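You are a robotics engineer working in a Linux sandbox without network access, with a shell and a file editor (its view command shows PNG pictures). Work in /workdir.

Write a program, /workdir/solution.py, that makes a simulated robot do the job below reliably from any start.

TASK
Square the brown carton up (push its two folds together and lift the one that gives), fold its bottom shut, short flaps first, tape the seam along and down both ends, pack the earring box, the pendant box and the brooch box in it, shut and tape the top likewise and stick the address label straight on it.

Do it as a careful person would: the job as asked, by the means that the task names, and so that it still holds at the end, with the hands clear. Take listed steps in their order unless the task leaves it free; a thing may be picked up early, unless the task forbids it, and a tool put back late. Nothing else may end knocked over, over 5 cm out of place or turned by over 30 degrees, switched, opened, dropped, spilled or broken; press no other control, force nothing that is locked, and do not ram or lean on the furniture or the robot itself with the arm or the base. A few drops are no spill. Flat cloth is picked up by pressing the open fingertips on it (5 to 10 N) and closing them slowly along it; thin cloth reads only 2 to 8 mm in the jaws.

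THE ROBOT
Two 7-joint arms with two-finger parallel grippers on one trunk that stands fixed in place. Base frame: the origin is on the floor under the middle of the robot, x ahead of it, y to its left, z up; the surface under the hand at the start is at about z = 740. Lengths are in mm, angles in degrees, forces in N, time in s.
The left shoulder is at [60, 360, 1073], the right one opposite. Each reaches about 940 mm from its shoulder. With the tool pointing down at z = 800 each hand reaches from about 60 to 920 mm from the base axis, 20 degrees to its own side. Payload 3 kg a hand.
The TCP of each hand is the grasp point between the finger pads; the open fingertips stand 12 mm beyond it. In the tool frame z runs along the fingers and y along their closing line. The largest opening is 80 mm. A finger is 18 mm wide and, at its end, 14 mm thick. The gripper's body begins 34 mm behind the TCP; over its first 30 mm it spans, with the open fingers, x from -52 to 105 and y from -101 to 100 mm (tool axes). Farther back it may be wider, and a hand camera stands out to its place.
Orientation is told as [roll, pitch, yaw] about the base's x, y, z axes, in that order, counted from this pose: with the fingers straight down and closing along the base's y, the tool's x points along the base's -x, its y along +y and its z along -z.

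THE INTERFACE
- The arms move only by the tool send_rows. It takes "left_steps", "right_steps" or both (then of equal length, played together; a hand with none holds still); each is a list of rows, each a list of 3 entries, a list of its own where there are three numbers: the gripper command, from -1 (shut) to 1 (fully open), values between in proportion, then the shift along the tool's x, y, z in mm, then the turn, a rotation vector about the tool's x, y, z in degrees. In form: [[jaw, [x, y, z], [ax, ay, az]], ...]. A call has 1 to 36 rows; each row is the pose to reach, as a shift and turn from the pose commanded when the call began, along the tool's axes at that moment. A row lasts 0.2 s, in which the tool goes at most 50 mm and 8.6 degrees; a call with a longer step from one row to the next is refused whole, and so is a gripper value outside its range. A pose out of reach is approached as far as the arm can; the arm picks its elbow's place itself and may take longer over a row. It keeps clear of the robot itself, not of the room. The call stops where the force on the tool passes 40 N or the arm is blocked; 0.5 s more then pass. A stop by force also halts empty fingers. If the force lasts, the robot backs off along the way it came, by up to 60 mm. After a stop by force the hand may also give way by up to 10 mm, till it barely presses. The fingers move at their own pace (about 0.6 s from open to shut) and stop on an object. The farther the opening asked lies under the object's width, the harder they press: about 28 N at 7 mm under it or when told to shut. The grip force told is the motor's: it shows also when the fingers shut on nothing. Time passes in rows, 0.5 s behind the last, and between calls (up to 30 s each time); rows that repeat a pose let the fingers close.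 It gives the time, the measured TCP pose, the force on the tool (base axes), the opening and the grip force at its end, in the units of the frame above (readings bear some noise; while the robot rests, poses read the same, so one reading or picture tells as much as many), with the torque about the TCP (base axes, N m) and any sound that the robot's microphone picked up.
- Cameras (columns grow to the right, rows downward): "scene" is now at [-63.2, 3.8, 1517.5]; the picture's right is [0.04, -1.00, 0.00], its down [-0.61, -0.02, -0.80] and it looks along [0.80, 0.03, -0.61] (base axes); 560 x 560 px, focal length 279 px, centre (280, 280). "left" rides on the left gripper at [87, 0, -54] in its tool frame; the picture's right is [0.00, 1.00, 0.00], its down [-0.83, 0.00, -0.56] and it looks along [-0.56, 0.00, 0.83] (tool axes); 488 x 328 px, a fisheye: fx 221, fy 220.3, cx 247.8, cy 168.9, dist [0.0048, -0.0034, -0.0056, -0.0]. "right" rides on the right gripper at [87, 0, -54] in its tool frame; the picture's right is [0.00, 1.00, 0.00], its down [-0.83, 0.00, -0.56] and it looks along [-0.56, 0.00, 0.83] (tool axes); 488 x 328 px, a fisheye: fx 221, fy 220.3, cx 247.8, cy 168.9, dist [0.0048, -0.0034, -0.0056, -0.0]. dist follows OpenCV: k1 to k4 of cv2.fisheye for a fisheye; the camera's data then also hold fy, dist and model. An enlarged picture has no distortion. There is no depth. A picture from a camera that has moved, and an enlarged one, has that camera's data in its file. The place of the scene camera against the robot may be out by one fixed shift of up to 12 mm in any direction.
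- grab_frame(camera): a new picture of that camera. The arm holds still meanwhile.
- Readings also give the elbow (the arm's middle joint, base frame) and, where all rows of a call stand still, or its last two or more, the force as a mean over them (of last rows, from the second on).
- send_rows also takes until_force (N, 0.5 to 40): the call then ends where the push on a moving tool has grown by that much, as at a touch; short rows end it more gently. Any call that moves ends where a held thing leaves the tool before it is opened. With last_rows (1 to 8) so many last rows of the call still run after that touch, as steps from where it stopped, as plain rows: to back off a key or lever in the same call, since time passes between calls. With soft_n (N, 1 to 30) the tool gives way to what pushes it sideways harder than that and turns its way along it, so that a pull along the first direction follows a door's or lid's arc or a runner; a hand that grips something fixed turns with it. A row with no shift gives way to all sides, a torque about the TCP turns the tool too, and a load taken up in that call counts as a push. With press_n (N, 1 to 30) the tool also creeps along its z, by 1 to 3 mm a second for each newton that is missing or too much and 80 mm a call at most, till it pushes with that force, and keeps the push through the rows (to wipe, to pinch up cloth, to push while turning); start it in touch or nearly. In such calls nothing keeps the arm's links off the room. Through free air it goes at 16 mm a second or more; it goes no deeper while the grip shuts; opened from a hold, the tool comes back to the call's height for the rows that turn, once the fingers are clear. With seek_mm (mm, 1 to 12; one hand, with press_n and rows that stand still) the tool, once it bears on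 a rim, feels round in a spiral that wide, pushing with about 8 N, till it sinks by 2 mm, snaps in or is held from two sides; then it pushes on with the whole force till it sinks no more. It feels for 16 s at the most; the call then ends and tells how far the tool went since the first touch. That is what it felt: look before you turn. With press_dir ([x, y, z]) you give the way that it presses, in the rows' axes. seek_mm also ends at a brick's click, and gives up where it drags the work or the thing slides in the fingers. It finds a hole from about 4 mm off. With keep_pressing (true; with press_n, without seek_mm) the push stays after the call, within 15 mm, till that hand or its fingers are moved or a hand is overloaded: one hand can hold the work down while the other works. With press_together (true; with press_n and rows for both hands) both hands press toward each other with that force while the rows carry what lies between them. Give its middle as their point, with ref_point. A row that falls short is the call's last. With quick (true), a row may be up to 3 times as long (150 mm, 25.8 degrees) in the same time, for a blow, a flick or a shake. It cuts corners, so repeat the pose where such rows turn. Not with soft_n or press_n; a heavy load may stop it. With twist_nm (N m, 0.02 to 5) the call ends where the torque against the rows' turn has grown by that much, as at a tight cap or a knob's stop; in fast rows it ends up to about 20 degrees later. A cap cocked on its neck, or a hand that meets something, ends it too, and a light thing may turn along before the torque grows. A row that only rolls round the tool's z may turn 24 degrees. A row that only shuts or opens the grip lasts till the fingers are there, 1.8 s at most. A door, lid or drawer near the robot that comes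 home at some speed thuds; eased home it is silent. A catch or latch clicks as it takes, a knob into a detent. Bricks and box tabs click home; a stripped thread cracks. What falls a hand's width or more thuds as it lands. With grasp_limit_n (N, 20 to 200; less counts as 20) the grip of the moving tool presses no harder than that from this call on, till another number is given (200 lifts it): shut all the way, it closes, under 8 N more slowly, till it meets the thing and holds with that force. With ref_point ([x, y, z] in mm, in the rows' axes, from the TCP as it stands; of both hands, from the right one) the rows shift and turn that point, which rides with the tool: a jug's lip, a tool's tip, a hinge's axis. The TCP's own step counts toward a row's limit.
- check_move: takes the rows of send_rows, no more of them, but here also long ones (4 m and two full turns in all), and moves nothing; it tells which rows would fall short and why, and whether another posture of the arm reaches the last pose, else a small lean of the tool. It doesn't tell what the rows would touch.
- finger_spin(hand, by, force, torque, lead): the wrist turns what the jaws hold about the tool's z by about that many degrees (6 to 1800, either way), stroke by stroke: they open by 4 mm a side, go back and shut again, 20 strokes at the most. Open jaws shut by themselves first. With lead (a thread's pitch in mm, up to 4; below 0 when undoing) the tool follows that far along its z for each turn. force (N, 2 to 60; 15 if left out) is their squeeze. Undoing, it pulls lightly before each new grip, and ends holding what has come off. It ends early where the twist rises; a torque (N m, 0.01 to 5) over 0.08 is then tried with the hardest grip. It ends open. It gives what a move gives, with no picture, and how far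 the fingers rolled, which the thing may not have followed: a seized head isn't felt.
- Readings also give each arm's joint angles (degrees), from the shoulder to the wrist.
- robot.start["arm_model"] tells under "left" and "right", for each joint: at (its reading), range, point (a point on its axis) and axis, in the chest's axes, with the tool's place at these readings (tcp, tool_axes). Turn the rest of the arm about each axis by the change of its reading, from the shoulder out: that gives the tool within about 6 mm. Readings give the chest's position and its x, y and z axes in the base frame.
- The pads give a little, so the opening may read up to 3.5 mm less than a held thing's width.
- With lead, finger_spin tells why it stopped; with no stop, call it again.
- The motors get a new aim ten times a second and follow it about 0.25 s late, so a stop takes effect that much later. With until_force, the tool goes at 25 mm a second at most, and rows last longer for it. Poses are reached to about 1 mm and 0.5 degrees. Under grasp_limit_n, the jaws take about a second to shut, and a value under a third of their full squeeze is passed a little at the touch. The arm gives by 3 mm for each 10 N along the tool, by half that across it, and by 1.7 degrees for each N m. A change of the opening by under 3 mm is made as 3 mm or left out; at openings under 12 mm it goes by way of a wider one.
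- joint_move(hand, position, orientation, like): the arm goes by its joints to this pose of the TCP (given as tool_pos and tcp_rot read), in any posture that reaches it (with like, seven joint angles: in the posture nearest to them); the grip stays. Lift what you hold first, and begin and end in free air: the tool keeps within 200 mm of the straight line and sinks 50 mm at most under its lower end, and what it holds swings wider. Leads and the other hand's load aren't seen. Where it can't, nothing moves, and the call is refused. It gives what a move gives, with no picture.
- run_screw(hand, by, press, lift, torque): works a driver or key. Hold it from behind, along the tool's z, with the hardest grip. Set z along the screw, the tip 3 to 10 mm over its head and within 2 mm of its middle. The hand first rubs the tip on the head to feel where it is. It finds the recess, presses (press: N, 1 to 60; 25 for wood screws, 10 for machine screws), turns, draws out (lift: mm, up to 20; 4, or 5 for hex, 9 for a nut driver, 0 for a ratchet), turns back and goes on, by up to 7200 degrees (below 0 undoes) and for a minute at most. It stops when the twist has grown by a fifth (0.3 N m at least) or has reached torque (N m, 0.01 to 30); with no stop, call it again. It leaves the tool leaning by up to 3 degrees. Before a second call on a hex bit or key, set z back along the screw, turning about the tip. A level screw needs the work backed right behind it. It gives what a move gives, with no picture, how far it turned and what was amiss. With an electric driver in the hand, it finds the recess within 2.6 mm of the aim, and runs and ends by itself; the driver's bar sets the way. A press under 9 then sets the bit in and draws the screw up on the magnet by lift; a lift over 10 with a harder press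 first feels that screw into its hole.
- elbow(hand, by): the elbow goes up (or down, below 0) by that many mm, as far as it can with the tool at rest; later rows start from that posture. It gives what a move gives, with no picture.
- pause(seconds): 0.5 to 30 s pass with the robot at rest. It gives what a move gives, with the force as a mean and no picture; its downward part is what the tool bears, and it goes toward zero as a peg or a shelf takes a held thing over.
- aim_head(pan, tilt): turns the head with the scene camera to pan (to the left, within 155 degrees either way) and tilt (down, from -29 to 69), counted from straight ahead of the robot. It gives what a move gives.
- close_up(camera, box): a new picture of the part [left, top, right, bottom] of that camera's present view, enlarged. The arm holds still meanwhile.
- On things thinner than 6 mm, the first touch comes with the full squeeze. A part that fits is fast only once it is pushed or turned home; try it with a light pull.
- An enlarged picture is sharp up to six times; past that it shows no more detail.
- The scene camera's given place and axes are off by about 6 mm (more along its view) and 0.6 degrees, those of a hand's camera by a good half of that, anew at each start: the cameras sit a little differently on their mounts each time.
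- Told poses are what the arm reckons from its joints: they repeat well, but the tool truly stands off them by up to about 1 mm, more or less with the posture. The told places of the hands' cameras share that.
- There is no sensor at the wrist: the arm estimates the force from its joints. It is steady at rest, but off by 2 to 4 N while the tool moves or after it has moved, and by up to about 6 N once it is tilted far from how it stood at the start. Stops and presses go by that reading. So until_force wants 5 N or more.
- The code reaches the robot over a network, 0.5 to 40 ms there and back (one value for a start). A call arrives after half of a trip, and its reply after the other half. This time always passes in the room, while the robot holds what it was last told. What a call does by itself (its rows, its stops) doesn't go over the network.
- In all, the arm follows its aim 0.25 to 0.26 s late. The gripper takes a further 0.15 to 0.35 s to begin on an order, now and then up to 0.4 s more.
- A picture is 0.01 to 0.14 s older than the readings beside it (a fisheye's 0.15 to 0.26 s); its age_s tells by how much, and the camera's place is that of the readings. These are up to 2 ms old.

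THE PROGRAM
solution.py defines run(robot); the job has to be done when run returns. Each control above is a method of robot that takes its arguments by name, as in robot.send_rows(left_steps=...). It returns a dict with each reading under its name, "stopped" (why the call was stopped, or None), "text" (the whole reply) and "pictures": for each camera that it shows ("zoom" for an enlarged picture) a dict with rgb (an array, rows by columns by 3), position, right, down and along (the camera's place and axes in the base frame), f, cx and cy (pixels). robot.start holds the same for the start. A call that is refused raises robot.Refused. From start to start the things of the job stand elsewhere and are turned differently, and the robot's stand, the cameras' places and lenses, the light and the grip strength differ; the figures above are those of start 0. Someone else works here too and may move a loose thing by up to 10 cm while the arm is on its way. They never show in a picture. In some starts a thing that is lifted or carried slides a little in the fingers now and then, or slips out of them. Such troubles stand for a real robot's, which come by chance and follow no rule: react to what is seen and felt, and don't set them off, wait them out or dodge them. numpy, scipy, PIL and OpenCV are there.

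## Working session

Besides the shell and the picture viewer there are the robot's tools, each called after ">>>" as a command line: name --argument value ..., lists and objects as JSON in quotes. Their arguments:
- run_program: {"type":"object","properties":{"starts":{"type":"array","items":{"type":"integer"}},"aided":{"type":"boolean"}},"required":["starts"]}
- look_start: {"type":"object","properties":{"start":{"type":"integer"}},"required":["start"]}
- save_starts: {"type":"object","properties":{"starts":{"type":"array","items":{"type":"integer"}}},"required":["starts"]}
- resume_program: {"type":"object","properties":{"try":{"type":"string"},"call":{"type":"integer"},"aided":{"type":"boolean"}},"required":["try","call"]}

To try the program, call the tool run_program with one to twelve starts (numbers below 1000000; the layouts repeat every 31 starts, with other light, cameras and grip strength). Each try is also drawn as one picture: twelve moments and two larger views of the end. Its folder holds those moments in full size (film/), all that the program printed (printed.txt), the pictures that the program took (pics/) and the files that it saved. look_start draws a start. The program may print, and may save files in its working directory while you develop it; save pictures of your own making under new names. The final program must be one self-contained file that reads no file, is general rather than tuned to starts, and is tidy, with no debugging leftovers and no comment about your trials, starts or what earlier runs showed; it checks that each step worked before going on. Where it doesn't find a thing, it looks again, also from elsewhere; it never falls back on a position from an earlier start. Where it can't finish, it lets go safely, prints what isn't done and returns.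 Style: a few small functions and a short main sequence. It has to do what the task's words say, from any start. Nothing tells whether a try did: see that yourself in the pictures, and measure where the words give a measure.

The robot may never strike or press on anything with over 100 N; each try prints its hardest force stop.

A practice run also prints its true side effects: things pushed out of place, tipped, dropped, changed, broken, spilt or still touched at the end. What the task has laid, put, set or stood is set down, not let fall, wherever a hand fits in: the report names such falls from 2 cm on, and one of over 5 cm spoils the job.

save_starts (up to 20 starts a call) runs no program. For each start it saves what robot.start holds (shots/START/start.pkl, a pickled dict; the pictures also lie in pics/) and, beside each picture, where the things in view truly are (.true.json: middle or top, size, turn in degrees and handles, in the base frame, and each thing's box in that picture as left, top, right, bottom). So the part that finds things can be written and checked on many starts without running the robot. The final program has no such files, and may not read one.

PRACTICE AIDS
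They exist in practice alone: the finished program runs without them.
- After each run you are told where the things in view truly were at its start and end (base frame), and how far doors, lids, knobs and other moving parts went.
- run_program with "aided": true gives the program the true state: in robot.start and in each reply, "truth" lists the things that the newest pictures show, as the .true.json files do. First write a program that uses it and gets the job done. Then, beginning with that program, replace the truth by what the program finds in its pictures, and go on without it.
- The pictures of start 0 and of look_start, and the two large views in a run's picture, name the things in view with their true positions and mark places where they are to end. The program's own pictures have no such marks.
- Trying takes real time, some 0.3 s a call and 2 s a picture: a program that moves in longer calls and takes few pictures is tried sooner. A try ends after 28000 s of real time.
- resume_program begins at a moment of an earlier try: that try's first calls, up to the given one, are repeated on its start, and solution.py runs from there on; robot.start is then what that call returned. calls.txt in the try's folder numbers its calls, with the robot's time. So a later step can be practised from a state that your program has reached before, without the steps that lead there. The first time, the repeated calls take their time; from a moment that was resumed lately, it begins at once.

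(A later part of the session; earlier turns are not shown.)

```bash
cd /workdir; cat dev/p1_see.py; cat dev/aid.py; cat dev/vt.py
```

```text
# ------------------------------------------------------------------ shapes

def block(centre, half, R=np.eye(3)):
    """A cuboid as one array: its three axes, its middle and its half sizes."""
    return np.vstack([np.transpose(R), centre, half])


def moved(blocks, R, to):
    blocks = np.array(blocks)
    blocks[:, :4] = blocks[:, :4] @ R.T
    blocks[:, 3] += to
    return blocks


def within(blocks, points):
    """Each point in the axes of each block."""
    return np.einsum('bij,pbj->pbi', blocks[:, :3], points[:, None] - blocks[:, 3])


def distance(blocks, points):
    """From each point to each block, below 0 inside."""
    beyond = np.abs(within(blocks, points)) - blocks[:, 4]
    return np.linalg.norm(np.maximum(beyond, 0), axis=2) + np.minimum(beyond.max(axis=2), 0)


def hidden(blocks, points, eye):
    """Whether a block stands between each point and the eye."""
    start = within(blocks, points)
    way = within(blocks, eye[None]) - start + 1e-9
    ends = (np.multiply.outer([-1, 1], blocks[:, 4] - .2)[:, None] - start) / way
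    enter, leave = ends.min(axis=0).max(axis=2), ends.max(axis=0).min(axis=2)
    return ((enter < leave) & (leave > 0) & (enter < 1)).any(axis=1)


def edge_samples(blocks, step):
    """Points on the free edges: the block's number, then in its axes the place, the edge's way and two faces."""
    samples, eye = [], np.eye(3)
    for n, half in enumerate(blocks[:, 4]):
        for k in np.flatnonzero(half > 10):
            spots = np.linspace(-1, 1, max(3, int(2 * half[k] / step))) * (1 - 4 / half[k])
            samples += [[[n] * 3, np.roll([t, a, b], k) * half, eye[k], eye[k - 2] * a, eye[k - 1] * b]
                        for a, b, t in product((-1, 1), (-1, 1), spots)]
    samples = np.array(samples)
    return samples[(distance(blocks, on_blocks(blocks, samples)[0]) < .8).sum(axis=1) == 1]


def on_blocks(blocks, samples):
    """The samples' places, ways and faces in the base frame."""
    own = blocks[samples[:, 0, 0].astype(int)]
    points, *ways = np.einsum('pki,pij->kpj', samples[:, 1:], own[:, :3])
    return points + own[:, 3], *ways


def sleeve(angle, upper, lower):
    """Walls and flaps of the carton about its middle, the seam along x and the flaps' angles from open."""
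    side = heading(angle) * 2 * HALF_WIDTH
    corners = [vec(-HALF_LENGTH, -HALF_WIDTH, 0), vec(HALF_LENGTH, -HALF_WIDTH, 0)]
    corners += [corners[1] + side, corners[0] + side, corners[0]]
    blocks = []
    for n, (p, q) in enumerate(zip(corners, corners[1:])):
        along, half = unit(q - p), np.linalg.norm(q - p) / 2
        out, height = np.cross(along, UP), HALF_HEIGHT - 3.9 * (n % 2)
        middle = (p + q + out * CARD) / 2
        blocks.append(block(middle, (half, CARD / 2, height), np.c_[along, out, UP]))
        for end, fold in ((UP, upper[n]), (-UP, lower)):
            way = end * cos(fold) - out * sin(fold)
            blocks.append(block(middle + end * height + way * FLAP / 2, (half - SLOT, CARD / 2, FLAP / 2),
                                np.c_[along, np.cross(way, along), way]))
    return blocks


def lying_shape(x, y, yaw, angle=2):
    O, X, Y = place(x, y, yaw)
    return moved(sleeve(angle, [0] * 4, 0), np.c_[X, UP, -Y], O + UP * (HALF_WIDTH + CARD))


def standing_shape(rim, x, y, yaw, *flaps):
    return moved(sleeve(90, flaps, 0 if rim == RIM_BOTTOM_UP else 90), turn(UP, yaw), vec(x, y, rim - HALF_HEIGHT))


def cuboid_shape(size, top, x, y, yaw):
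    return block(vec(x, y, top - size[2] / 2), np.divide(size, 2), turn(UP, yaw))[None]


def hand_shape(pose):
    fingers = [block((0, s * (pose.jaw / 2 + half), z), (9, half, length))
               for s in (-1, 1) for half, z, length in ((7, -2, 14), (12, -25, 9))]
    body = [block((0, 0, -49), (22, 101, 15)), block((0, 0, -82), (31, 101, 18)),
            block((-41, 0, -61), (11, 25, 19)), block((62, 0, -66), (43, 14, 18)), block((0, 0, -180), (48, 48, 80))]
    return moved(fingers + body, pose.R, pose.p)


# ----------------------------------------------------------------- cameras

class View:
    """A picture, with the error of its camera's mount (mm and degrees, in the mount's axes)."""

    def __init__(self, picture, error, hand=None):
        self.picture, self.error, self.maps = picture, error, {}
        self.eye = vec(*picture['position'])
        self.mount = hand.R if hand else np.eye(3)
        self.screen = hand_shape(hand)[:5] + np.outer([0, 0, 0, 0, 1], [2, 2, 2]) if hand else None
        self.rgb = picture['rgb'].astype(np.float32)
        tone = cv2.GaussianBlur(np.log(self.rgb + 20), (0, 0), .9)
        self.slopes = [cv2.Sobel(tone, cv2.CV_32F, 1 - k, k) / 8 for k in (0, 1)]

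    def project(self, points, error=None):
        error, pic = self.error if error is None else error, self.picture
        twist = Rotation.from_rotvec(self.mount @ error[3:], degrees=True).as_matrix()
        seen = (points - self.eye - self.mount @ error[:3]) @ twist @ np.c_[pic['right'], pic['down'], pic['along']]
        off = np.hypot(seen[..., 0], seen[..., 1]) + 1e-9
        if pic.get('model') == 'fisheye':
            angle = np.arctan2(off, seen[..., 2])
            radius = angle * np.polyval([*pic['dist'][::-1], 1], np.minimum(angle, 1.4) ** 2)
        else:
            radius = off / np.maximum(seen[..., 2], 1)
        return (seen[..., :2] * (radius / off)[..., None] * [pic['f'], pic.get('fy', pic['f'])]
                + [pic['cx'] - .5, pic['cy'] - .5])

    def read(self, image, pixels):
        pixels = pixels.astype(np.float32)
        return cv2.remap(image, pixels[..., 0], pixels[..., 1], cv2.INTER_LINEAR)

    def visible(self, blocks, samples):
        """The samples in view, their pixels, their normals, and 1 or -1 where those lead onto or off a lit top."""
        points, ways, one, other = on_blocks(blocks, samples)
        pixels = self.project(points)
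        inside = ((pixels > 4) & (pixels < np.subtract(self.rgb.shape[1::-1], 5))).all(axis=1)
        inside &= ~hidden(blocks if self.screen is None else np.vstack([blocks, self.screen]), points, self.eye)
        normals = (self.project(points + ways) - pixels)[:, ::-1] * [1, -1]
        normals /= np.linalg.norm(normals, axis=1, keepdims=True) + 1e-9
        inwards = -other * (one[:, 2:] > .8) - one * (other[:, 2:] > .8)
        lit = np.sign(((self.project(points + inwards) - pixels) * normals).sum(axis=1))
        return samples[inside], pixels[inside], normals[inside], lit[inside]

    def scale(self, point):
        """Pixels to a mm at that point."""
        return self.picture['f'] / np.linalg.norm(point - self.eye)

    def colours(self, points):
        return self.read(self.rgb, self.project(points))

    def plan(self, z, corner, size):
        """The picture as seen from above on the plane z, a pixel to a mm, rows along x."""
        return self.colours(np.dstack([*np.indices(size), np.zeros(size)]) + vec(*corner, z))

    def edge_strength(self, pixels, normals, lit):
        """From 0 to 1: how clear an edge with each normal is at that row of pixels."""
        dx, dy = (self.read(slope, pixels) for slope in self.slopes)
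        nx, ny = normals.T[:, :, None, None]
        across, along = dx * nx + dy * ny, dx * ny - dy * nx
        clear = np.maximum(np.linalg.norm(across, axis=2) - np.linalg.norm(along, axis=2), 0)
        clear *= across.sum(axis=2) * lit[:, None] >= 0
        return clear / (clear + .05)

    def edge_maps(self, blur):
        """Edge strengths for normals 15 degrees apart, widened by blur pixels."""
        if blur not in self.maps:
            pixels = np.dstack(np.indices(self.rgb.shape[:2])[::-1])
            maps = (self.edge_strength(pixels, heading(a)[None, :2], vec(1)) for a in range(0, 360, 15))
            self.maps[blur] = np.array([cv2.GaussianBlur(cv2.dilate(m, np.ones((blur,) * 2)), (0, 0), blur / 3)
                                        for m in maps])
        return self.maps[blur]

    def search(self, shape, pose, reach, index=2, changes=(0,)):
        """The pose that meets most edges, up to reach mm away and with one of its numbers changed."""
        step = np.clip(reach / 10, 2, 6)
        grid = np.array([(x, y, 0) for x, y in product(np.arange(-reach, reach + 1, step), repeat=2)])
        maps, best = self.edge_maps(int(step * self.scale(vec(*pose[:2], TABLE)) / 2) * 2 + 1), (-np.inf, pose)
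        for change in changes:
            tried = pose + np.eye(len(pose))[index] * change
            blocks = shape(*tried)
            samples, _, normals, lit = self.visible(blocks, edge_samples(blocks, 14))
            pixels = self.project(on_blocks(blocks, samples)[0] + grid[:, None]).round().astype(int)
            u, v = np.clip(pixels, 0, np.subtract(self.rgb.shape[1::-1], 1)).transpose(2, 0, 1)
            way = np.round(bearing(normals.T) / 15).astype(int) % 24
            strength = np.maximum(maps[way, v, u] * (lit >= 0), maps[way - 12, v, u] * (lit <= 0))
            score = (strength - .3) @ (1 + abs(lit))
            if score.max() > best[0]:
                best = score.max(), np.r_[tried[:2] + grid[score.argmax(), :2], tried[2:]]
        return best[1]

    def match(self, blocks, reach):
        """Pairs each visible edge sample with the likeliest edge of the picture within reach mm."""
        samples, pixels, normals, lit = self.visible(blocks, edge_samples(blocks, 7))
        if not len(samples):
            return Match(samples, pixels, normals, lit, lit)
        span = max(2., reach * self.scale(blocks[0, 3]))
        offsets = np.arange(-span, span + .1, .25)
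        line = pixels[:, None] + normals[:, None] * offsets[:, None]
        tangents = (normals[:, ::-1] * [1, -1])[:, None]
        strength = np.mean([self.edge_strength(line + tangents * k, normals, lit) for k in (-2, 0, 2)], axis=0)
        strength = cv2.GaussianBlur(strength, (7, 1), 0)
        peaks = np.zeros_like(strength)
        peaks[:, 1:-1] = strength[:, 1:-1] * (strength[:, 1:-1] >= np.maximum(strength[:, :-2], strength[:, 2:]))
        pick = np.arange(len(samples)), (peaks * np.exp(-(offsets / span) ** 2)).argmax(axis=1)
        off = offsets[pick[1]] / span
        return Match(samples, line[pick], normals, peaks[pick] * (1 + abs(lit)) / np.sqrt(1 + (2.5 * off) ** 2),
                     (peaks[pick] > .25) & (abs(off) < .7))


def refine(shape, pose, views, errors=()):
    """Fits a shape's pose, and the given camera errors, to the views' edges; also gives the share of edges met."""
    n, first = len(pose), np.concatenate([pose, *errors])
    usual = np.r_[pose, np.zeros(6 * len(errors))]
    spread = np.r_[[20, 20, 10], [6] * (n - 3), [6, 6, 6, .4, .4, .4] * len(errors)]

    def unpack(values):
        for k, error in enumerate(errors):
            error[:] = values[n + 6 * k:n + 6 * k + 6]
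        return shape(*values[:n])

    def misses(values):
        blocks = unpack(values)
        return np.concatenate([(values - usual) / spread] + [
            ((view.project(on_blocks(blocks, m.samples)[0]) - m.pixels) * m.normals).sum(axis=1) * m.weight / 2
            for view, m in zip(views, matches)])
    values = first
    for reach in (8, 8, 6, 4, 3, 2, 2):
        matches = [view.match(unpack(values), reach) for view in views]
        values = least_squares(misses, values, x_scale=spread, max_nfev=3).x
    unpack(values)
    met = np.concatenate([m.met for m in matches])
    return values[:n], met.sum() / max(len(met), 20)


def tint(rgb):
    """Red over green and green over blue, which shade does not change."""
    return -np.diff(np.log(rgb + 2), axis=-1)


def peaks(image, count):
    """The highest places of an image, at least 30 pixels apart."""
    image = image.copy()
    for _ in range(count):
        peak = np.unravel_index(image.argmax(), image.shape)
        yield np.array(peak, float)
        cv2.circle(image, (int(peak[1]), int(peak[0])), 30, -9, -1)


# ------------------------------------------------------------------ seeing

class Eyes:
    """Finds things with the three cameras. The arms are parked when a search begins."""

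    def __init__(self, arms):
        self.arms, self.robot = arms, arms.robot
        self.errors = {camera: np.zeros(6) for camera in ('scene', LEFT, RIGHT)}
        self.wide = View(self.robot.start['pictures']['scene'], self.errors['scene'])

    def head(self, point, radius):
        half = radius * self.wide.scale(point)
        middle = np.clip(self.wide.project(point), half, len(self.wide.rgb) - half - 1)
        box = np.r_[middle - half, middle + half].round().astype(int).tolist()
        return keep(self, 'scene', View(self.robot.close_up(camera='scene', box=box)['pictures']['zoom'], self.errors['scene']))

    def hand(self, hand):
        self.arms.now.update(self.robot.pause(seconds=.5))
        picture = self.robot.grab_frame(camera=hand)['pictures'][hand]
        return keep(self, hand, View(picture, self.errors[hand], self.arms.measured(hand, self.arms.width(hand))))

    def looks(self, point, radius):
        """Views of a place: from the head, then from a free hand above it."""
        yield self.head(point, radius)
        hand = LEFT if point[1] > -100 or self.arms.holding[RIGHT] else RIGHT
        for x, y in ((540, 30), (620, 150)):
            if not self.arms.holding[hand]:
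                self.arms.travel({hand: Pose(vec(x, point[1] + SIDE[hand] * y, 1060), DOWN, 80)}, 1040)
                view = self.hand(hand)
                self.arms.park(hand)
                yield view

    def calibrate(self, flat):
        """Finds the errors of the cameras' mounts from several views of the flat carton."""
        x, y, _ = flat.O + flat.X * 75
        stations = {RIGHT: [(x - 60, y, 970, 180, 0), (x, y - 80, 970, -90, 0), (x - 30, y + 60, 930, 110, 0)],
                    LEFT: [(x - 130, max(y + 130, -90), 990, 180, 15), (x - 60, max(y + 200, -70), 970, 100, 20)]}
        views = []
        for hand, stops in stations.items():
            for *p, camera, lean in stops:
                self.arms.travel({hand: Pose(vec(*p), axes(leaning(-EY, lean), heading(camera)), 80)}, 970)
                views.append(self.hand(hand))
            self.arms.park(hand)
        views.append(self.head(vec(x, y, TABLE), 270))
        for error in self.errors.values():
            error[:] = 0
        seen = [view.search(lying_shape, vec(*flat.O[:2], bearing(flat.X)), 40, 2, (-2, 0, 2)) for view in views]
        pose = np.median(seen[:-1], axis=0)
        self.errors['scene'][:2] = pose[:2] - seen[-1][:2]
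        pose, share = refine(lying_shape, pose, views, self.errors.values())
        told(self, 'calibrated', pose, share); log(*[e.round(1).tolist() for e in self.errors.values()])
        return share > .75 and np.ptp(seen[:-1], axis=0).max() < 25

    def lying(self, guess, angles):
        """The carton on its front wall and the angle of its short walls, which is near one of angles."""
        for view in self.looks(guess.O + guess.X * 60 + UP * 40, 330):
            for reach, turns in ((20, range(-4, 5, 2)), (150, range(-39, 40, 3))):
                pose = vec(*guess.O[:2], bearing(guess.X), 0)
                pose = view.search(lying_shape, view.search(lying_shape, pose, 20, 3, angles), reach, 2, turns)
                pose, share = refine(lying_shape, view.search(lying_shape, pose, 6, 3, range(-4, 5)), [view])
                told(self, 'lying', pose, share)
                if share > .6:
                    return place(*pose[:3]), pose[3]
        raise Failed('the lying carton is not to be seen')

    def standing(self, guess, flaps):
        """The standing carton and the angles of its upper flaps, which are expected near flaps."""
        shape = partial(standing_shape, guess.O[2])
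        for view in self.looks(guess.O - UP * 40, 230):
            for reach, turns, swing in ((20, range(-6, 7, 2), 20), (120, range(-90, 91, 4), 90)):
                pose = view.search(shape, vec(*guess.O[:2], bearing(guess.X), *flaps), reach, 2, turns)
                for k in range(3, 7):
                    pose = view.search(shape, pose, 0, k, [a for a in range(-swing, swing + 1, 5) if pose[k] + a < 105])
                pose, share = refine(shape, view.search(shape, pose, 6, 2, (-1, 0, 1)), [view])
                told(self, 'standing', pose, share, guess.O[2])
                if share > .55:
                    return place(*pose[:3], guess.O[2]), pose[3:]
        raise Failed('the standing carton is not to be seen')

    def table(self):
        """The y of the table's left edge, and the table's colour."""
        plan = self.head(vec(700, 200, TABLE), 380).plan(TABLE, (580, 0), (300, 520))
        tone = np.log(cv2.GaussianBlur(plan, (0, 0), 1.5) + 20)
        steps = np.median(np.linalg.norm(tone[:, 8:] - tone[:, :-8], axis=2), axis=0)[150:]
        edge = 154 + np.argmax(steps > steps.max() / 2)
        return edge, np.median(plan[:, :edge - 10], axis=(0, 1))

    def cuboid(self, view, size, top, likeness, turns):
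        """The best fit of a cuboid where the colour on the plane of its top is likest, and its share of edges."""
        corner, shape = vec(500, -280), partial(cuboid_shape, size, top)
        like = likeness(cv2.GaussianBlur(view.plan(top, corner, (460, 720)), (0, 0), 1.5)).astype(np.float32)
        like = cv2.blur(like, (int(min(size[:2]) * .7),) * 2) - cv2.blur(like, (int(max(size[:2]) * 2.4),) * 2)
        fits = [refine(shape, view.search(shape, vec(*corner + peak, 0), 20, 2, turns), [view])
                for peak in peaks(like, 3) if like[tuple(peak.astype(int))] > max(.12, like.max() / 2)]
        return max(fits, key=lambda fit: fit[1], default=(None, 0))

    def box(self, view, name, table):
        kind = BOXES[name]

        def likeness(rgb):
            off = np.linalg.norm(tint(rgb) - tint(table) - kind.tint, axis=2)
            return np.exp(-(off / .09) ** 2) * (rgb[..., 1] > 1.15 * table[1])
        pose, share = self.cuboid(view, kind.size, TABLE + kind.size[2], likeness, range(0, 180, 6))
        told(self, name, pose, share)
        return pose if share > .62 else None

    def boxes(self, names, table):
        """The x, y and yaw of each named box on the table."""
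        found = {}
        for view in self.looks(vec(720, 100, TABLE), 360):
            poses = {name: self.box(view, name, table) for name in names if name not in found}
            found.update({name: pose for name, pose in poses.items() if pose is not None})
            if len(found) == len(names):
                return found
        raise Failed('not to be seen: ' + ', '.join(name for name in names if name not in found))

    def label(self, table):
        """The label on its feeder, X pointing away from the end that overhangs."""
        def likeness(rgb):
            return rgb.min(axis=2) > 1.9 * table[1]
        for view in self.looks(vec(820, 120, FEEDER_TOP), 280):
            pose, share = self.cuboid(view, LABEL, FEEDER_TOP, likeness, range(-48, 49, 4))
            told(self, 'address label', pose, share)
            if share > .7:
                return place(*pose, FEEDER_TOP)
        raise Failed('the label is not to be seen')

    def gun(self):
        """From the right hand: the pose that takes the lying tape gun by its handle, or None."""
        view, corner, parts = self.hand(RIGHT), vec(480, -800), {}
        for part, z in (('handle', 785), ('hub', 798)):
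            r, g, b = view.plan(z, corner, (540, 470)).transpose(2, 0, 1)
            red = ((r > 2.3 * g) & (r > 2 * b) & (r > 50)).astype(np.uint8)
            count, numbers = cv2.connectedComponents(cv2.morphologyEx(red, cv2.MORPH_OPEN, np.ones((5, 5))))
            for blob in sorted((np.argwhere(numbers == k) + corner for k in range(1, count)), key=len):
                if len(blob) > 600:
                    spread, ways = np.linalg.eigh(np.cov(blob.T))
                    if (spread[1] > 5 * spread[0]) == (part == 'handle'):
                        parts[part] = vec(*blob.mean(axis=0), 0), vec(*ways[:, 1], 0)
        if len(parts) < 2:
            return None
        (middle, along), (hub, _) = parts['handle'], parts['hub']
        along *= np.sign((hub - middle) @ along)
        grip = middle + along * ((hub - middle) @ along - 77)
        told(self, 'red tape gun', np.r_[(grip + along * 38 + np.cross(UP, along) * 15.5)[:2], bearing(along)], (hub - middle) @ np.cross(UP, along))
        return Pose(grip + UP * 769, axes(-UP, -along), 52)


# ------------------------------------------------------------ dev only
import json, pickle
_LOG = open('log.txt', 'a')
def log(*a):
    _LOG.write(' '.join(str(x) for x in a) + '\n'); _LOG.flush()
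np.set_printoptions(precision=1, suppress=True)
_SH = {'bottom': 'b', 'top': 't', 'left': 'L', 'right': 'R', 'front': 'F', 'back': 'B', 'flap': '', 'wall': 'w', 'brown': '', 'carton': ''}
def truth(r):
    T = r.get('truth', []); T = T['things'] if isinstance(T, dict) else T
    return {t['name']: t for t in T}
class Counted:
    def __init__(s, robot): s._r = robot; s.n = 0; s.start = robot.start; s.Refused = robot.Refused; s.last = robot.start
    def __getattr__(s, name):
        f = getattr(s._r, name)
        def g(**k):
            r = f(**k); s.n += 1
            if 'truth' in r: s.last = r
            return r
        return g
def note(arms, tag, boxes=False):
    import inspect
    T = truth(arms.robot.last)
    a = ' '.join(sorted(''.join(_SH.get(w, w) for w in n.split()) + '=%d' % t['now'] for n, t in T.items() if 'now' in t and abs(t['now']) > 1.5 and not (QUIET and ('bottom' in n or 'wall' in n)) and 'back wall' not in n and 'right wall' not in n))
    c = [([int(x) for x in t['centre']], int(t['yaw']), t.get('tilt')) for n, t in T.items() if n == 'brown carton' or (boxes and (boxes in n if isinstance(boxes, str) else 'box' in n and t['centre'][1] < 0))]
    log('#%d' % arms.robot.n, inspect.stack()[1].function, tag, *[f"{h[0]}F{arms.force(h).round().astype(int)}" for h in SIDE], a, c, arms.heard.count('rip') or '', 'snap' if 'snap' in arms.heard else '', 'thud' if 'thud' in arms.heard else '')
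def joints(arms):
    log('   q', *[[int(x) for x in arms.now[h + '_joint angles']] for h in SIDE], *[arms.now[h + '_tool_pos'] for h in SIDE])
def project0(pic, P):
    d = np.asarray(P, float) - pic['position']
    x, y, z = d @ np.asarray(pic['right']), d @ np.asarray(pic['down']), d @ np.asarray(pic['along'])
    if pic.get('model') == 'fisheye':
        r = np.hypot(x, y) + 1e-9; t = np.arctan2(r, z); k = pic['dist']
        td = t * (1 + k[0] * t**2 + k[1] * t**4 + k[2] * t**6 + k[3] * t**8)
        return np.stack([pic['cx'] + pic['f'] * td * x / r, pic['cy'] + pic['fy'] * td * y / r], -1)
    return np.stack([pic['cx'] + pic['f'] * x / z, pic['cy'] + pic.get('fy', pic['f']) * y / z], -1)
def zoom(arms, cam, P, half):
    pic = arms.robot.grab_frame(camera=cam)['pictures'][cam]
    u, v = project0(pic, P); H, W = pic['rgb'].shape[:2]; hx, hy = half, half * H / W
    u = min(max(u, hx), W - hx); v = min(max(v, hy), H - hy)
    return arms.robot.close_up(camera=cam, box=[int(u - hx), int(v - hy), int(u + hx), int(v + hy)])['pictures']['zoom']
def look_pose(target, dirn, dist, side):
    R = axes(dirn, side) @ turn(EY, 34.3)
    return Pose(np.asarray(target, float) - unit(dirn) * dist - R @ vec(87, 0, -54), R, 80)
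QUIET = False
_KEPT = []
def keep(eyes, camera, view):
    _KEPT.append(dict(n=eyes.robot.n, camera=camera, picture=view.picture, error=view.error.copy(), hand=None if camera == 'scene' else tuple(eyes.arms.measured(camera, eyes.arms.width(camera))), truth=truth(eyes.robot.last), told=[]))
    return view
def dump():
    pickle.dump(_KEPT, open('views.pkl', 'wb'))
def told(eyes, what, pose, share, rim=None):
    T = _KEPT[-1]['truth']; err = ''
    _KEPT[-1]['told'].append((what, pose, share, rim))
    if pose is None: return log('   see', what, 'none')
    t = T.get(what) or (T.get('brown carton') if what in ('lying', 'standing', 'calibrated') else None)
    if t:
        c = vec(*t['centre'][:2]); yaw = t['yaw'] + 90 * (what in ('pendant box', 'address label'))
        if what == 'standing':
            n = heading(t['yaw'] + 90)[:2]; c = c + n * 76.75 * np.sign((pose[:2] - c) @ n)
        err = 'err %s' % np.r_[pose[:2] - c, wrap(pose[2] - yaw, 90 if 'ear' in what else 180)]
    log('   see #%d' % eyes.robot.n, _KEPT[-1]['camera'][0], what, pose.round().astype(int), '%.2f' % share, err)
import sys, pickle, glob, time, os
os.chdir('/tmp')
for f in ('p0_core', 'p1_see', 'aid'): exec(open('/workdir/dev/%s.py' % f).read())
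os.chdir('/workdir')
def overlay(view, blocks, S=2, crop=True):
    im = cv2.resize(view.picture['rgb'], None, fx=S, fy=S, interpolation=cv2.INTER_CUBIC).copy()
    m = view.match(blocks, 2); s = m.samples
    pp = view.project(on_blocks(blocks, s)[0])
    for p, a in zip(pp, m.met):
        cv2.circle(im, tuple(int(round(((v + .5) * S - .5) * 8)) for v in p), 10, (0, 255, 0) if a else (255, 0, 0), -1, cv2.LINE_AA, 3)
    if crop and len(pp):
        lo = np.maximum((pp.min(0) * S - 25).astype(int), 0); hi = (pp.max(0) * S + 25).astype(int); im = im[lo[1]:hi[1], lo[0]:hi[0]]
    return im
def sheet(ims, cols, w, f='/workdir/m.png'):
    ims = [cv2.resize(i, None, fx=min(w / i.shape[1], w / i.shape[0]), fy=min(w / i.shape[1], w / i.shape[0]), interpolation=cv2.INTER_AREA) for i in ims]
    rows = []
    for r in range(0, len(ims), cols):
        h = max(i.shape[0] for i in ims[r:r + cols]); row = np.zeros((h, w * cols, 3), np.uint8)
        for k, i in enumerate(ims[r:r + cols]): row[:i.shape[0], k * w:k * w + i.shape[1]] = i[:, :w]
        rows.append(row)
    cv2.imwrite(f, np.vstack(rows)[:, :, ::-1])
```

```bash
cd /workdir; cat dev/p2_do.py
```

```text
# ---------------------------------------------------------------- squaring

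def drag_flat(arms, flat, goal):
    """Slides the flat carton to the work place under the right fingertips, towards the robot first."""
    def pressing(at, depth):
        return Pose(at.O + at.X * 75 + UP * (24.5 - depth), axes(-UP, at.X), 60)
    start, end = pressing(flat, 5), pressing(goal, 5)
    arms.travel({RIGHT: pressing(flat, -15)}, 900)
    arms.move({RIGHT: start}, 4)
    arms.move({RIGHT: [shifted(start, EX * (end.p - start.p)[0]), end]}, 10, 2)
    arms.shift(RIGHT, UP * 20, 5)


def raise_fold(arms, flat):
    """Pushes the two folds together and lifts the right one, which gives."""
    O, X, Y = flat

    def hands(angle, push):
        lean = np.clip(angle - 20, 0, 42)
        R = axes(leaning(X, lean), X)
        left = O + X * (push - HALF_LENGTH) + UP * (1.5 + lean * .155) - R @ vec(9, 0, 12)
        right = (O + X * (HALF_LENGTH + 9 - push + 2 * HALF_WIDTH * cos(angle) + CARD * sin(angle))
                 + UP * (14 + 2 * HALF_WIDTH * max(0, sin(angle) - .035)))
        return Pose(left, R, 80), Pose(right, axes(-UP, X), 80)
    left, right = hands(0, -8)
    arms.travel({LEFT: shifted(left, UP * 30), RIGHT: shifted(right, UP * 30)}, 900)
    arms.move({LEFT: left, RIGHT: right}, 10)
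    arms.move(both([hands(0, 13)] * 3), 4)
    note(arms, 'pushed')
    arms.move(both(hands(a, np.interp(a, [8, 20, 40, 80], [13, 7, 3, 2])) for a in range(4, 77, 4)), 6)
    note(arms, 'raised')
    arms.move({RIGHT: [hands(a, -1)[1] for a in range(68, 19, -8)]}, 10)
    arms.move({RIGHT: shifted(arms.aim[RIGHT], X * 15 + UP * 10), LEFT: shifted(arms.aim[LEFT], UP * 15 - X * 8)}, 10)
    note(arms, 'let go')


def break_creases(arms, flat, rest):
    """Bends the walls past square, so that they spring back less."""
    O, X, Y = flat

    def stop(angle, push=2):
        lean = np.clip(angle - 22, 20, 58)
        R = axes(leaning(X, lean), X)
        height = 2 + max(18 * sin(lean), 61 * sin(lean) - 55 * cos(lean) + 3)
        return Pose(O + X * (push - HALF_LENGTH - CARD / sin(angle)) + UP * height - R @ vec(9, 0, 12), R, 80)

    def straddle(angle, press):
        wall = X * cos(angle) + UP * sin(angle)
        fold = O + X * HALF_LENGTH + UP * CARD + wall * (2 * HALF_WIDTH - press)
        fingers, half = leaning(-X, min(50, 90 - angle / 2)), max(angle, 80) / 2
        return Pose(fold + fingers * ((18 * cos(half) - CARD) / sin(half) - 12), axes(fingers, -Y), 36)
    grip = straddle(rest, 0)
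    arms.travel({RIGHT: shifted(grip, X * 20 + UP * 50), LEFT: shifted(stop(rest), UP * 20 - X * 8)}, 0)
    arms.move({RIGHT: [shifted(grip, X * 15), grip], LEFT: stop(rest, 0)}, 10)
    arms.move(both((stop(a), straddle(a, np.interp(a, [60, 80], [0, 3]))) for a in range(30, 81, 10)), 8, 4)
    arms.move({LEFT: stop(86), RIGHT: straddle(86, 4)}, 4)
    press = 4
    for _ in range(3):      # the table's friction takes over from the left hand
        note(arms, 'press %.1f' % press)
        press += np.clip((24 - arms.force(RIGHT)[2]) / 3, -3, 4)
        arms.move({RIGHT: straddle(86, press)}, 3)
    note(arms, 'anchored %.1f' % press)
    arms.shift(LEFT, (UP - X) * 30, 10)
    arms.shift(LEFT, UP * 130 - X * 150, 35)
    note(arms, 'left off')
    for a in (95, 105, 115, 125, 135):
        arms.move({RIGHT: straddle(a, np.interp(a, [95, 135], [press, 2]))}, 8, 4)
        note(arms, a)
    note(arms, 'over')
    arms.move({RIGHT: [straddle(a, -2) for a in range(125, 74, -10)]}, 10, 4)
    note(arms, 'back')
    arms.shift(RIGHT, (X + UP * .7) * 45, 10)
    note(arms, 'rest')


def both(pairs):
    """Pairs of left and right poses as ways for the two hands."""
    return dict(zip((LEFT, RIGHT), zip(*pairs)))


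def palms(left, right, across):
    """Level hands whose fingertips touch two points from either side; across runs from left to right."""
    towards_robot = np.cross(across, UP)
    return tuple(Pose(point - way * 12, axes(way, towards_robot), 16)
                 for point, way in ((left, across), (right, -across)))


def roll_over(arms, across, middle, lift, goal):
    """Lifts what the hands squeeze, turns its near side up and sets its middle down at goal."""
    held = arms.aim[LEFT], arms.aim[RIGHT]

    def carried(angle, at, gap=0):
        Q = turn(across, -angle)
        return [Pose(at + Q @ (p - middle - R[:, 2] * gap), Q @ R, jaw) for p, R, jaw in held]
    top, over = middle + UP * lift, vec(goal[0], goal[1], middle[2] + lift)
    arms.move(both([carried(0, top)] + [carried(90 * k, top + (over - top) * k) for k in np.arange(1, 19) / 18]), 12)
    note(arms, 'rolled')
    arms.move(both([carried(90, goal + UP * 8)]), 12)
    arms.move(both([carried(90, goal), carried(90, goal, 12)]), 3)
    arms.move(both([carried(90, goal, 40)]), 12)
    note(arms, 'set down')


def stand_up(arms, flat, rest, goal):
    """Squeezes the lying sleeve square and stands it on its top flaps."""
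    O, X, Y = flat

    def squeeze(angle, push):
        wall, out = X * cos(angle) + UP * sin(angle), X * sin(angle) - UP * cos(angle)
        left = O + UP * CARD - X * (HALF_LENGTH - push) + wall * 97 - out * CARD - UP * 21.5
        right = O + UP * CARD + X * (HALF_LENGTH - push) + wall * 143 + out * CARD - UP * 21.5
        return palms(left + UP * 43, right, X)
    left, right = squeeze(rest, -35)
    arms.travel({LEFT: left, RIGHT: right}, 930)
    arms.move(both([squeeze(rest, -5)]), 15)
    arms.move(both([squeeze(rest, 1)] + [squeeze(a, 2) for a in np.linspace(rest, 90, 5)[1:]] + [squeeze(90, 8)]), 4)
    note(arms, 'squeezed')
    roll_over(arms, X, O + UP * (CARD + HALF_WIDTH), 85, vec(*goal, RIM_BOTTOM_UP - HALF_HEIGHT + 1))


def flip(arms, carton):
    """Turns the carton from bottom up to upright, in two quarter turns by its long walls."""
    O, X, Y = carton
    end, wall = HALF_LENGTH + CARD, HALF_WIDTH + CARD
    middle = vec(O[0], O[1], RIM_BOTTOM_UP - HALF_HEIGHT)
    on_end = vec(O[0] + 35, O[1], TABLE + end)
    upright = vec(O[0], O[1], RIM_UPRIGHT - HALF_HEIGHT)
    for start, grip, lift, goal in ((middle, middle, 65, on_end), (on_end, on_end - X * 30 + UP * 10, 40, upright)):
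        def squeeze(push):
            return palms(grip + Y * (wall - push), grip - Y * (wall - push), -Y)
        arms.travel(dict(zip((LEFT, RIGHT), squeeze(-35))), 900)
        arms.move(both([squeeze(-5)]), 15)
        arms.move(both([squeeze(7)]), 3)
        note(arms, 'squeezed')
        roll_over(arms, -Y, start, lift, goal + UP * .5)


# ------------------------------------------------------------------- flaps

def folding(crease, inwards, camera, angle, radius, lean, jaw, finger=1):
    """The pose in which the leading (1) or trailing (-1) fingertip holds a flap at an angle from upright."""
    fingers = leaning(inwards, lean)
    closing = inwards * cos(lean) + UP * sin(lean)
    outer = UP * sin(angle) - inwards * cos(angle)
    tip = crease + radius * (inwards * sin(angle) + UP * cos(angle)) + outer * (CARD + 6.75 * abs(closing @ outer))
    return Pose(tip - closing * finger * (jaw / 2 + 6.75) - fingers * 12, axes(fingers, camera), jaw)


def fold_short_flaps(arms, carton, furthest=174):
    """Both at once, far past level, from where they spring back to level. The seam lies across the table."""
    O, X, Y = carton

    def hands(angle):
        return [folding(O + end * HALF_LENGTH - UP * 3.9, -end, -Y, angle, 38, min(45, (190 - angle) * .7), 64)
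                for end in (-X, X)]
    left, right = hands(-25)
    arms.travel({LEFT: shifted(left, UP * 40 - X * 45), RIGHT: shifted(right, UP * 40 + X * 45)}, O[2] + 110)
    arms.move(both([(left, right)]), 20)
    arms.move(both(hands(a) for a in [*range(0, 161, 10), furthest, furthest]), 5, 4)
    note(arms, 'over')
    arms.move(both(hands(a) for a in range(150, 69, -20)), 6, 4)
    arms.move({LEFT: shifted(arms.aim[LEFT], UP * 80 - X * 50), RIGHT: shifted(arms.aim[RIGHT], UP * 80 + X * 50)})
    note(arms, 'rest')


def spread_long_flaps(arms, carton):
    """Bends both long flaps outwards, to let a hand in. The seam points ahead."""
    O, X, Y = carton

    def hands(angle):
        return [folding(O + side * (HALF_WIDTH + CARD), side, -X, angle, 56, -35, 56, -1) for side in (Y, -Y)]
    left, right = hands(-8)
    arms.travel({LEFT: shifted(left, UP * 45), RIGHT: shifted(right, UP * 45)}, O[2] + 130)
    arms.move(both([(left, right)]), 12)
    arms.move(both(hands(a) for a in range(0, 101, 10)), 6)
    note(arms, 'spread')
    arms.move(both(hands(a) for a in range(80, 19, -20)), 10)
    arms.move({hand: shifted(arms.aim[hand], UP * 40) for hand in SIDE})
    note(arms, 'rest')


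def fold_long_flaps(arms, carton, spread):
    """Both at once, to level; they spring back half way. The seam points ahead."""
    O, X, Y = carton

    def hands(angle):
        return [folding(O + side * HALF_WIDTH + X * 15, -side, -X, angle, 45, 48, 70) for side in (Y, -Y)]
    left, right = hands(-spread - 22)
    arms.travel({LEFT: shifted(left, (UP + Y) * 45), RIGHT: shifted(right, (UP - Y) * 45)}, O[2] + 110)
    arms.move(both([(left, right)]), 15)
    arms.move(both(hands(a) for a in [*np.arange(-spread, 91, 10), 98]), 6)
    note(arms, 'shut')
    arms.move(both(hands(a) for a in (75, 55, 35)), 10)
    arms.move({LEFT: shifted(arms.aim[LEFT], (UP + Y) * 45), RIGHT: shifted(arms.aim[RIGHT], (UP - Y) * 45)})
    note(arms, 'rest')


def swivel(arms, carton, outwards, reach, spread, goal):
    """Pinches the near flap and slides the carton to goal, turning that flap to the left."""
    along = outwards * sin(spread) + UP * cos(spread)
    inner = UP * sin(spread) - outwards * cos(spread)
    pinch = Pose(carton.O + outwards * reach + along * 66 - inner * CARD / 2,
                 axes(-along, np.cross(outwards, UP)), 44)
    arms.travel({LEFT: shifted(pinch, along * 45)}, carton.O[2] + 120)
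    arms.move({LEFT: pinch}, 12)
    if not 1 < arms.grip(LEFT, 0) < 6:
        raise Failed('the flap is not between the fingers')
    way = []
    for k in np.arange(1, 25) / 24:
        Q, middle = turn(UP, wrap(90 - bearing(outwards)) * k), carton.O + (vec(*goal, carton.O[2]) - carton.O) * k
        way.append(Pose(middle + Q @ (pinch.p - carton.O) + UP * min(1, 12 * (1 - k)), Q @ pinch.R, 0))
    arms.move({LEFT: way}, 10)
    note(arms, 'turned')
    arms.grip(LEFT, 30)
    arms.shift(LEFT, Q @ along * 45)


# ------------------------------------------------------------------ taping

def take_gun(arms):
    """Takes the tape gun by its handle and returns the pose at which it lay."""
    arms.travel({RIGHT: Pose(vec(680, -550, 1020), DOWN, 52)}, 1020)
    grip = see_gun(arms)
    arms.move({RIGHT: Pose(vec(*grip.p[:2], 1000) - grip.R[:, 0] * 20, grip.R, 52)})
    grip = see_gun(arms)
    arms.move({RIGHT: shifted(grip, UP * 70)})
    arms.move({RIGHT: grip}, 15)
    if not 18 < arms.grip(RIGHT, 0) < 26:
        raise Failed('the tape gun is not between the fingers')
    arms.shift(RIGHT, UP * 30, 8)
    arms.move({RIGHT: Pose(vec(620, grip.p[1], 1000), DOWN, 0)}, 25)
    return grip._replace(jaw=0)


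def put_gun_back(arms, home):
    arms.move({RIGHT: [Pose(vec(620, home.p[1], 1000), DOWN, 0), shifted(home, UP * 40)]}, 25)
    arms.move({RIGHT: shifted(home, UP * .5)}, 5)
    note(arms, 'gun down')
    arms.grip(RIGHT, 52)
    arms.shift(RIGHT, UP * 70)


def gun_at(carton, x, z, tilt, y=0):
    """The right hand's pose with the gun's roller x along the seam and z over the shut flaps."""
    O, X, Y = carton
    handle = UP * cos(tilt) - X * sin(tilt)
    return Pose(O + X * x + Y * y + UP * (z + 2) + handle * 182 + np.cross(Y, handle) * 36, axes(Y, handle), 0)


def hold_long_flaps(arms, carton):
    """The left fingers get astride both long flaps and press them down."""
    O, X, Y = carton

    def astride(angle, press=0):
        return Pose(O - X * 80 + UP * (12 + CARD + 60 * cos(angle) - press), axes(-UP, -X),
                    min(80, 2 * (HALF_WIDTH - 60 * sin(angle) + CARD * cos(angle))))
    arms.travel({LEFT: astride(30, -25)}, O[2] + 110)
    arms.move({LEFT: [astride(a) for a in range(30, 91, 4)] + [astride(90, 10)]}, 5)


def tape_seam(arms, carton):
    """Up the far end, along the seam and down the near end, while the left hand holds the flaps down."""
    O, X, Y = carton

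    def gun(*at):
        return gun_at(carton, *at)

    hold_long_flaps(arms, carton)
    note(arms, 'held')
    arms.move({RIGHT: [gun(60, 20, 0, -200), gun(140, 0, -10, -110), gun(140, -50, -10)]}, 25)
    arms.move({RIGHT: gun(114, -50, -10)}, 4)
    note(arms, 'far end')
    corner = [gun(113.5 + 2.5 * (1 - a / 90) * cos(a), (2.5 + a / 14) * sin(a), a / 7 - 10) for a in (20, 45, 70, 90)]
    arms.move({RIGHT: [gun(116, -40, -10), gun(116, 0, -10)] + corner + [gun(40, 9, 3)]}, 4, 3)
    note(arms, 'on top')
    arms.shift(LEFT, UP * 30, 6)
    arms.shift(LEFT, Y * 170 + UP * 20, 35)
    arms.move({RIGHT: [gun(10, 9, 15), gun(-100, 9, 15), gun(-105, 8, 45)]}, 6, 5)
    note(arms, 'along')
    R = axes(leaning(-Y, 30), Y)
    hold = Pose(O + X * 30 + Y * 45 + UP * 2 - R @ vec(-9, 0, 12), R, 80)
    arms.move({LEFT: [shifted(hold, UP * 50), shifted(hold, UP * 8)]}, 20)
    arms.move({LEFT: shifted(hold, -UP * 6)}, 4)
    arms.move({RIGHT: [gun(-112, 9, 50), gun(-120, 8, 55), gun(-126, 2, 60), gun(-128, -6, 62), gun(-127, -14, 62),
                       gun(-121, -14, 62), gun(-121, -60, 62)]}, 4, 3)
    note(arms, 'near end')
    arms.move({RIGHT: gun(-122, -60, 40)}, 4, 3)
    note(arms, 'cut')
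    arms.move({RIGHT: gun(-160, -60, 40)}, 4)
    arms.move({RIGHT: gun(-160, -40, 30, -150), LEFT: shifted(hold, UP * 50)}, 15)


# ----------------------------------------------------------------- packing

def box_grip(centre, camera, tilt, offset, jaw):
    """The pose that takes a box near its top, offset mm towards the hand's back, the fingers leaning by tilt."""
    return Pose(centre - camera * offset, axes(leaning(camera, tilt), camera), jaw)


def lower_in(arms, carton, width, camera, along, offset, height):
    """Sets the held box down in the carton: its middle along mm towards the camera's side, its top at height."""
    def at(shift, z):
        return box_grip(vec(*carton.O[:2], z) + camera * shift, camera, 22, offset, width - 2.5)
    arms.travel({LEFT: at(along - 10, RIM_UPRIGHT + 60)}, RIM_UPRIGHT + 125)
    arms.move({LEFT: at(along - 8, RIM_UPRIGHT + 10)}, 8)
    arms.move({LEFT: at(along - 4, height + 40)}, 6)
    arms.move({LEFT: at(along, height + 20)}, 4)
    arms.move({LEFT: at(along, height + 5)}, 4)
    note(arms, 'down', 1)
    arms.grip(LEFT, width + 14)
    arms.move({LEFT: [at(along - 2, height + 20)._replace(jaw=width + 14), at(along - 10, RIM_UPRIGHT + 90)._replace(jaw=width + 14)]}, 10)
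    note(arms, 'out', 1)


# --------------------------------------------------------------- labelling

def pinching(tip, along, slope, jaw):
    """Fingers one above the other that point along a level way and slope down to tip."""
    fingers = leaning(along, 90 - slope)
    return Pose(tip - fingers * 12, axes(fingers, np.cross(UP, along)), jaw)


def take_label(arms, label):
    """Pinches the end that overhangs the feeder and peels the label off."""
    tip = label.O - label.X * 42

    def at(back, up, jaw):
        return pinching(tip - label.X * back + UP * up, label.X, 42, jaw)
    arms.travel({LEFT: at(40, 50, 34)}, 960)
    arms.move({LEFT: [at(30, 8, 34), at(0, 2, 34)]}, 8)
    arms.move({LEFT: [at(0, 2 + k, 34 - 4.25 * k) for k in range(1, 9)]})
    note(arms, 'closing', 'address')
    log(arms.grip(LEFT, 0))
    note(arms, 'shut', 'address')
    arms.move({LEFT: [at(2, 30, 0), at(12, 55, 0), at(35, 100, 0)]}, 5)
    note(arms, 'peeled', 'address')


def lay_label(arms, carton):
    """Sets the label's free end on the left flap and lays the rest down from there."""
    O, X, Y = carton
    end = O + UP * 2 + X * 57 + Y * 33

    def at(rise, slope, above=0, jaw=0):
        return pinching(end + (UP * sin(rise) - X * cos(rise)) * 98 + UP * above, X, slope, jaw)
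    R = axes(leaning(Y, 30), -X)
    hold = Pose(O + X * 60 - Y * 45 + UP * 2 - R @ vec(0, 0, 12), R, 0)
    hold = Pose(O + X * 70 - Y * 45 + UP * 4 - R @ vec(0, 0, 12), axes(leaning(Y, 30), X), 0)
    arms.travel({LEFT: at(42, 30, 25), RIGHT: shifted(hold, UP * 15)}, 1000)
    arms.move({RIGHT: shifted(hold, -UP * 6)}, 4)
    note(arms, 'over', 'address')
    for rise, slope in ((42, 30), (30, 30), (18, 38), (9, 45)):
        arms.move({LEFT: at(rise, slope)}, 5, 3)
        note(arms, rise, 'address')
    zoom(arms, 'scene', end - X * 60, 25)
    arms.holding[LEFT] = False
    arms.move({LEFT: at(9, 45, 5, 14)}, 1)
    note(arms, 'open', 'address'); zoom(arms, 'left', end - X * 80, 110)
    for k in range(8):
        arms.shift(LEFT, -X * 5, 3)
        note(arms, k, 'address')
        if k % 2: zoom(arms, 'left', end - X * 80, 110)
    arms.shift(LEFT, UP * 60, 10)
    note(arms, 'up', 'address'); zoom(arms, 'left', end - X * 60, 110)
```

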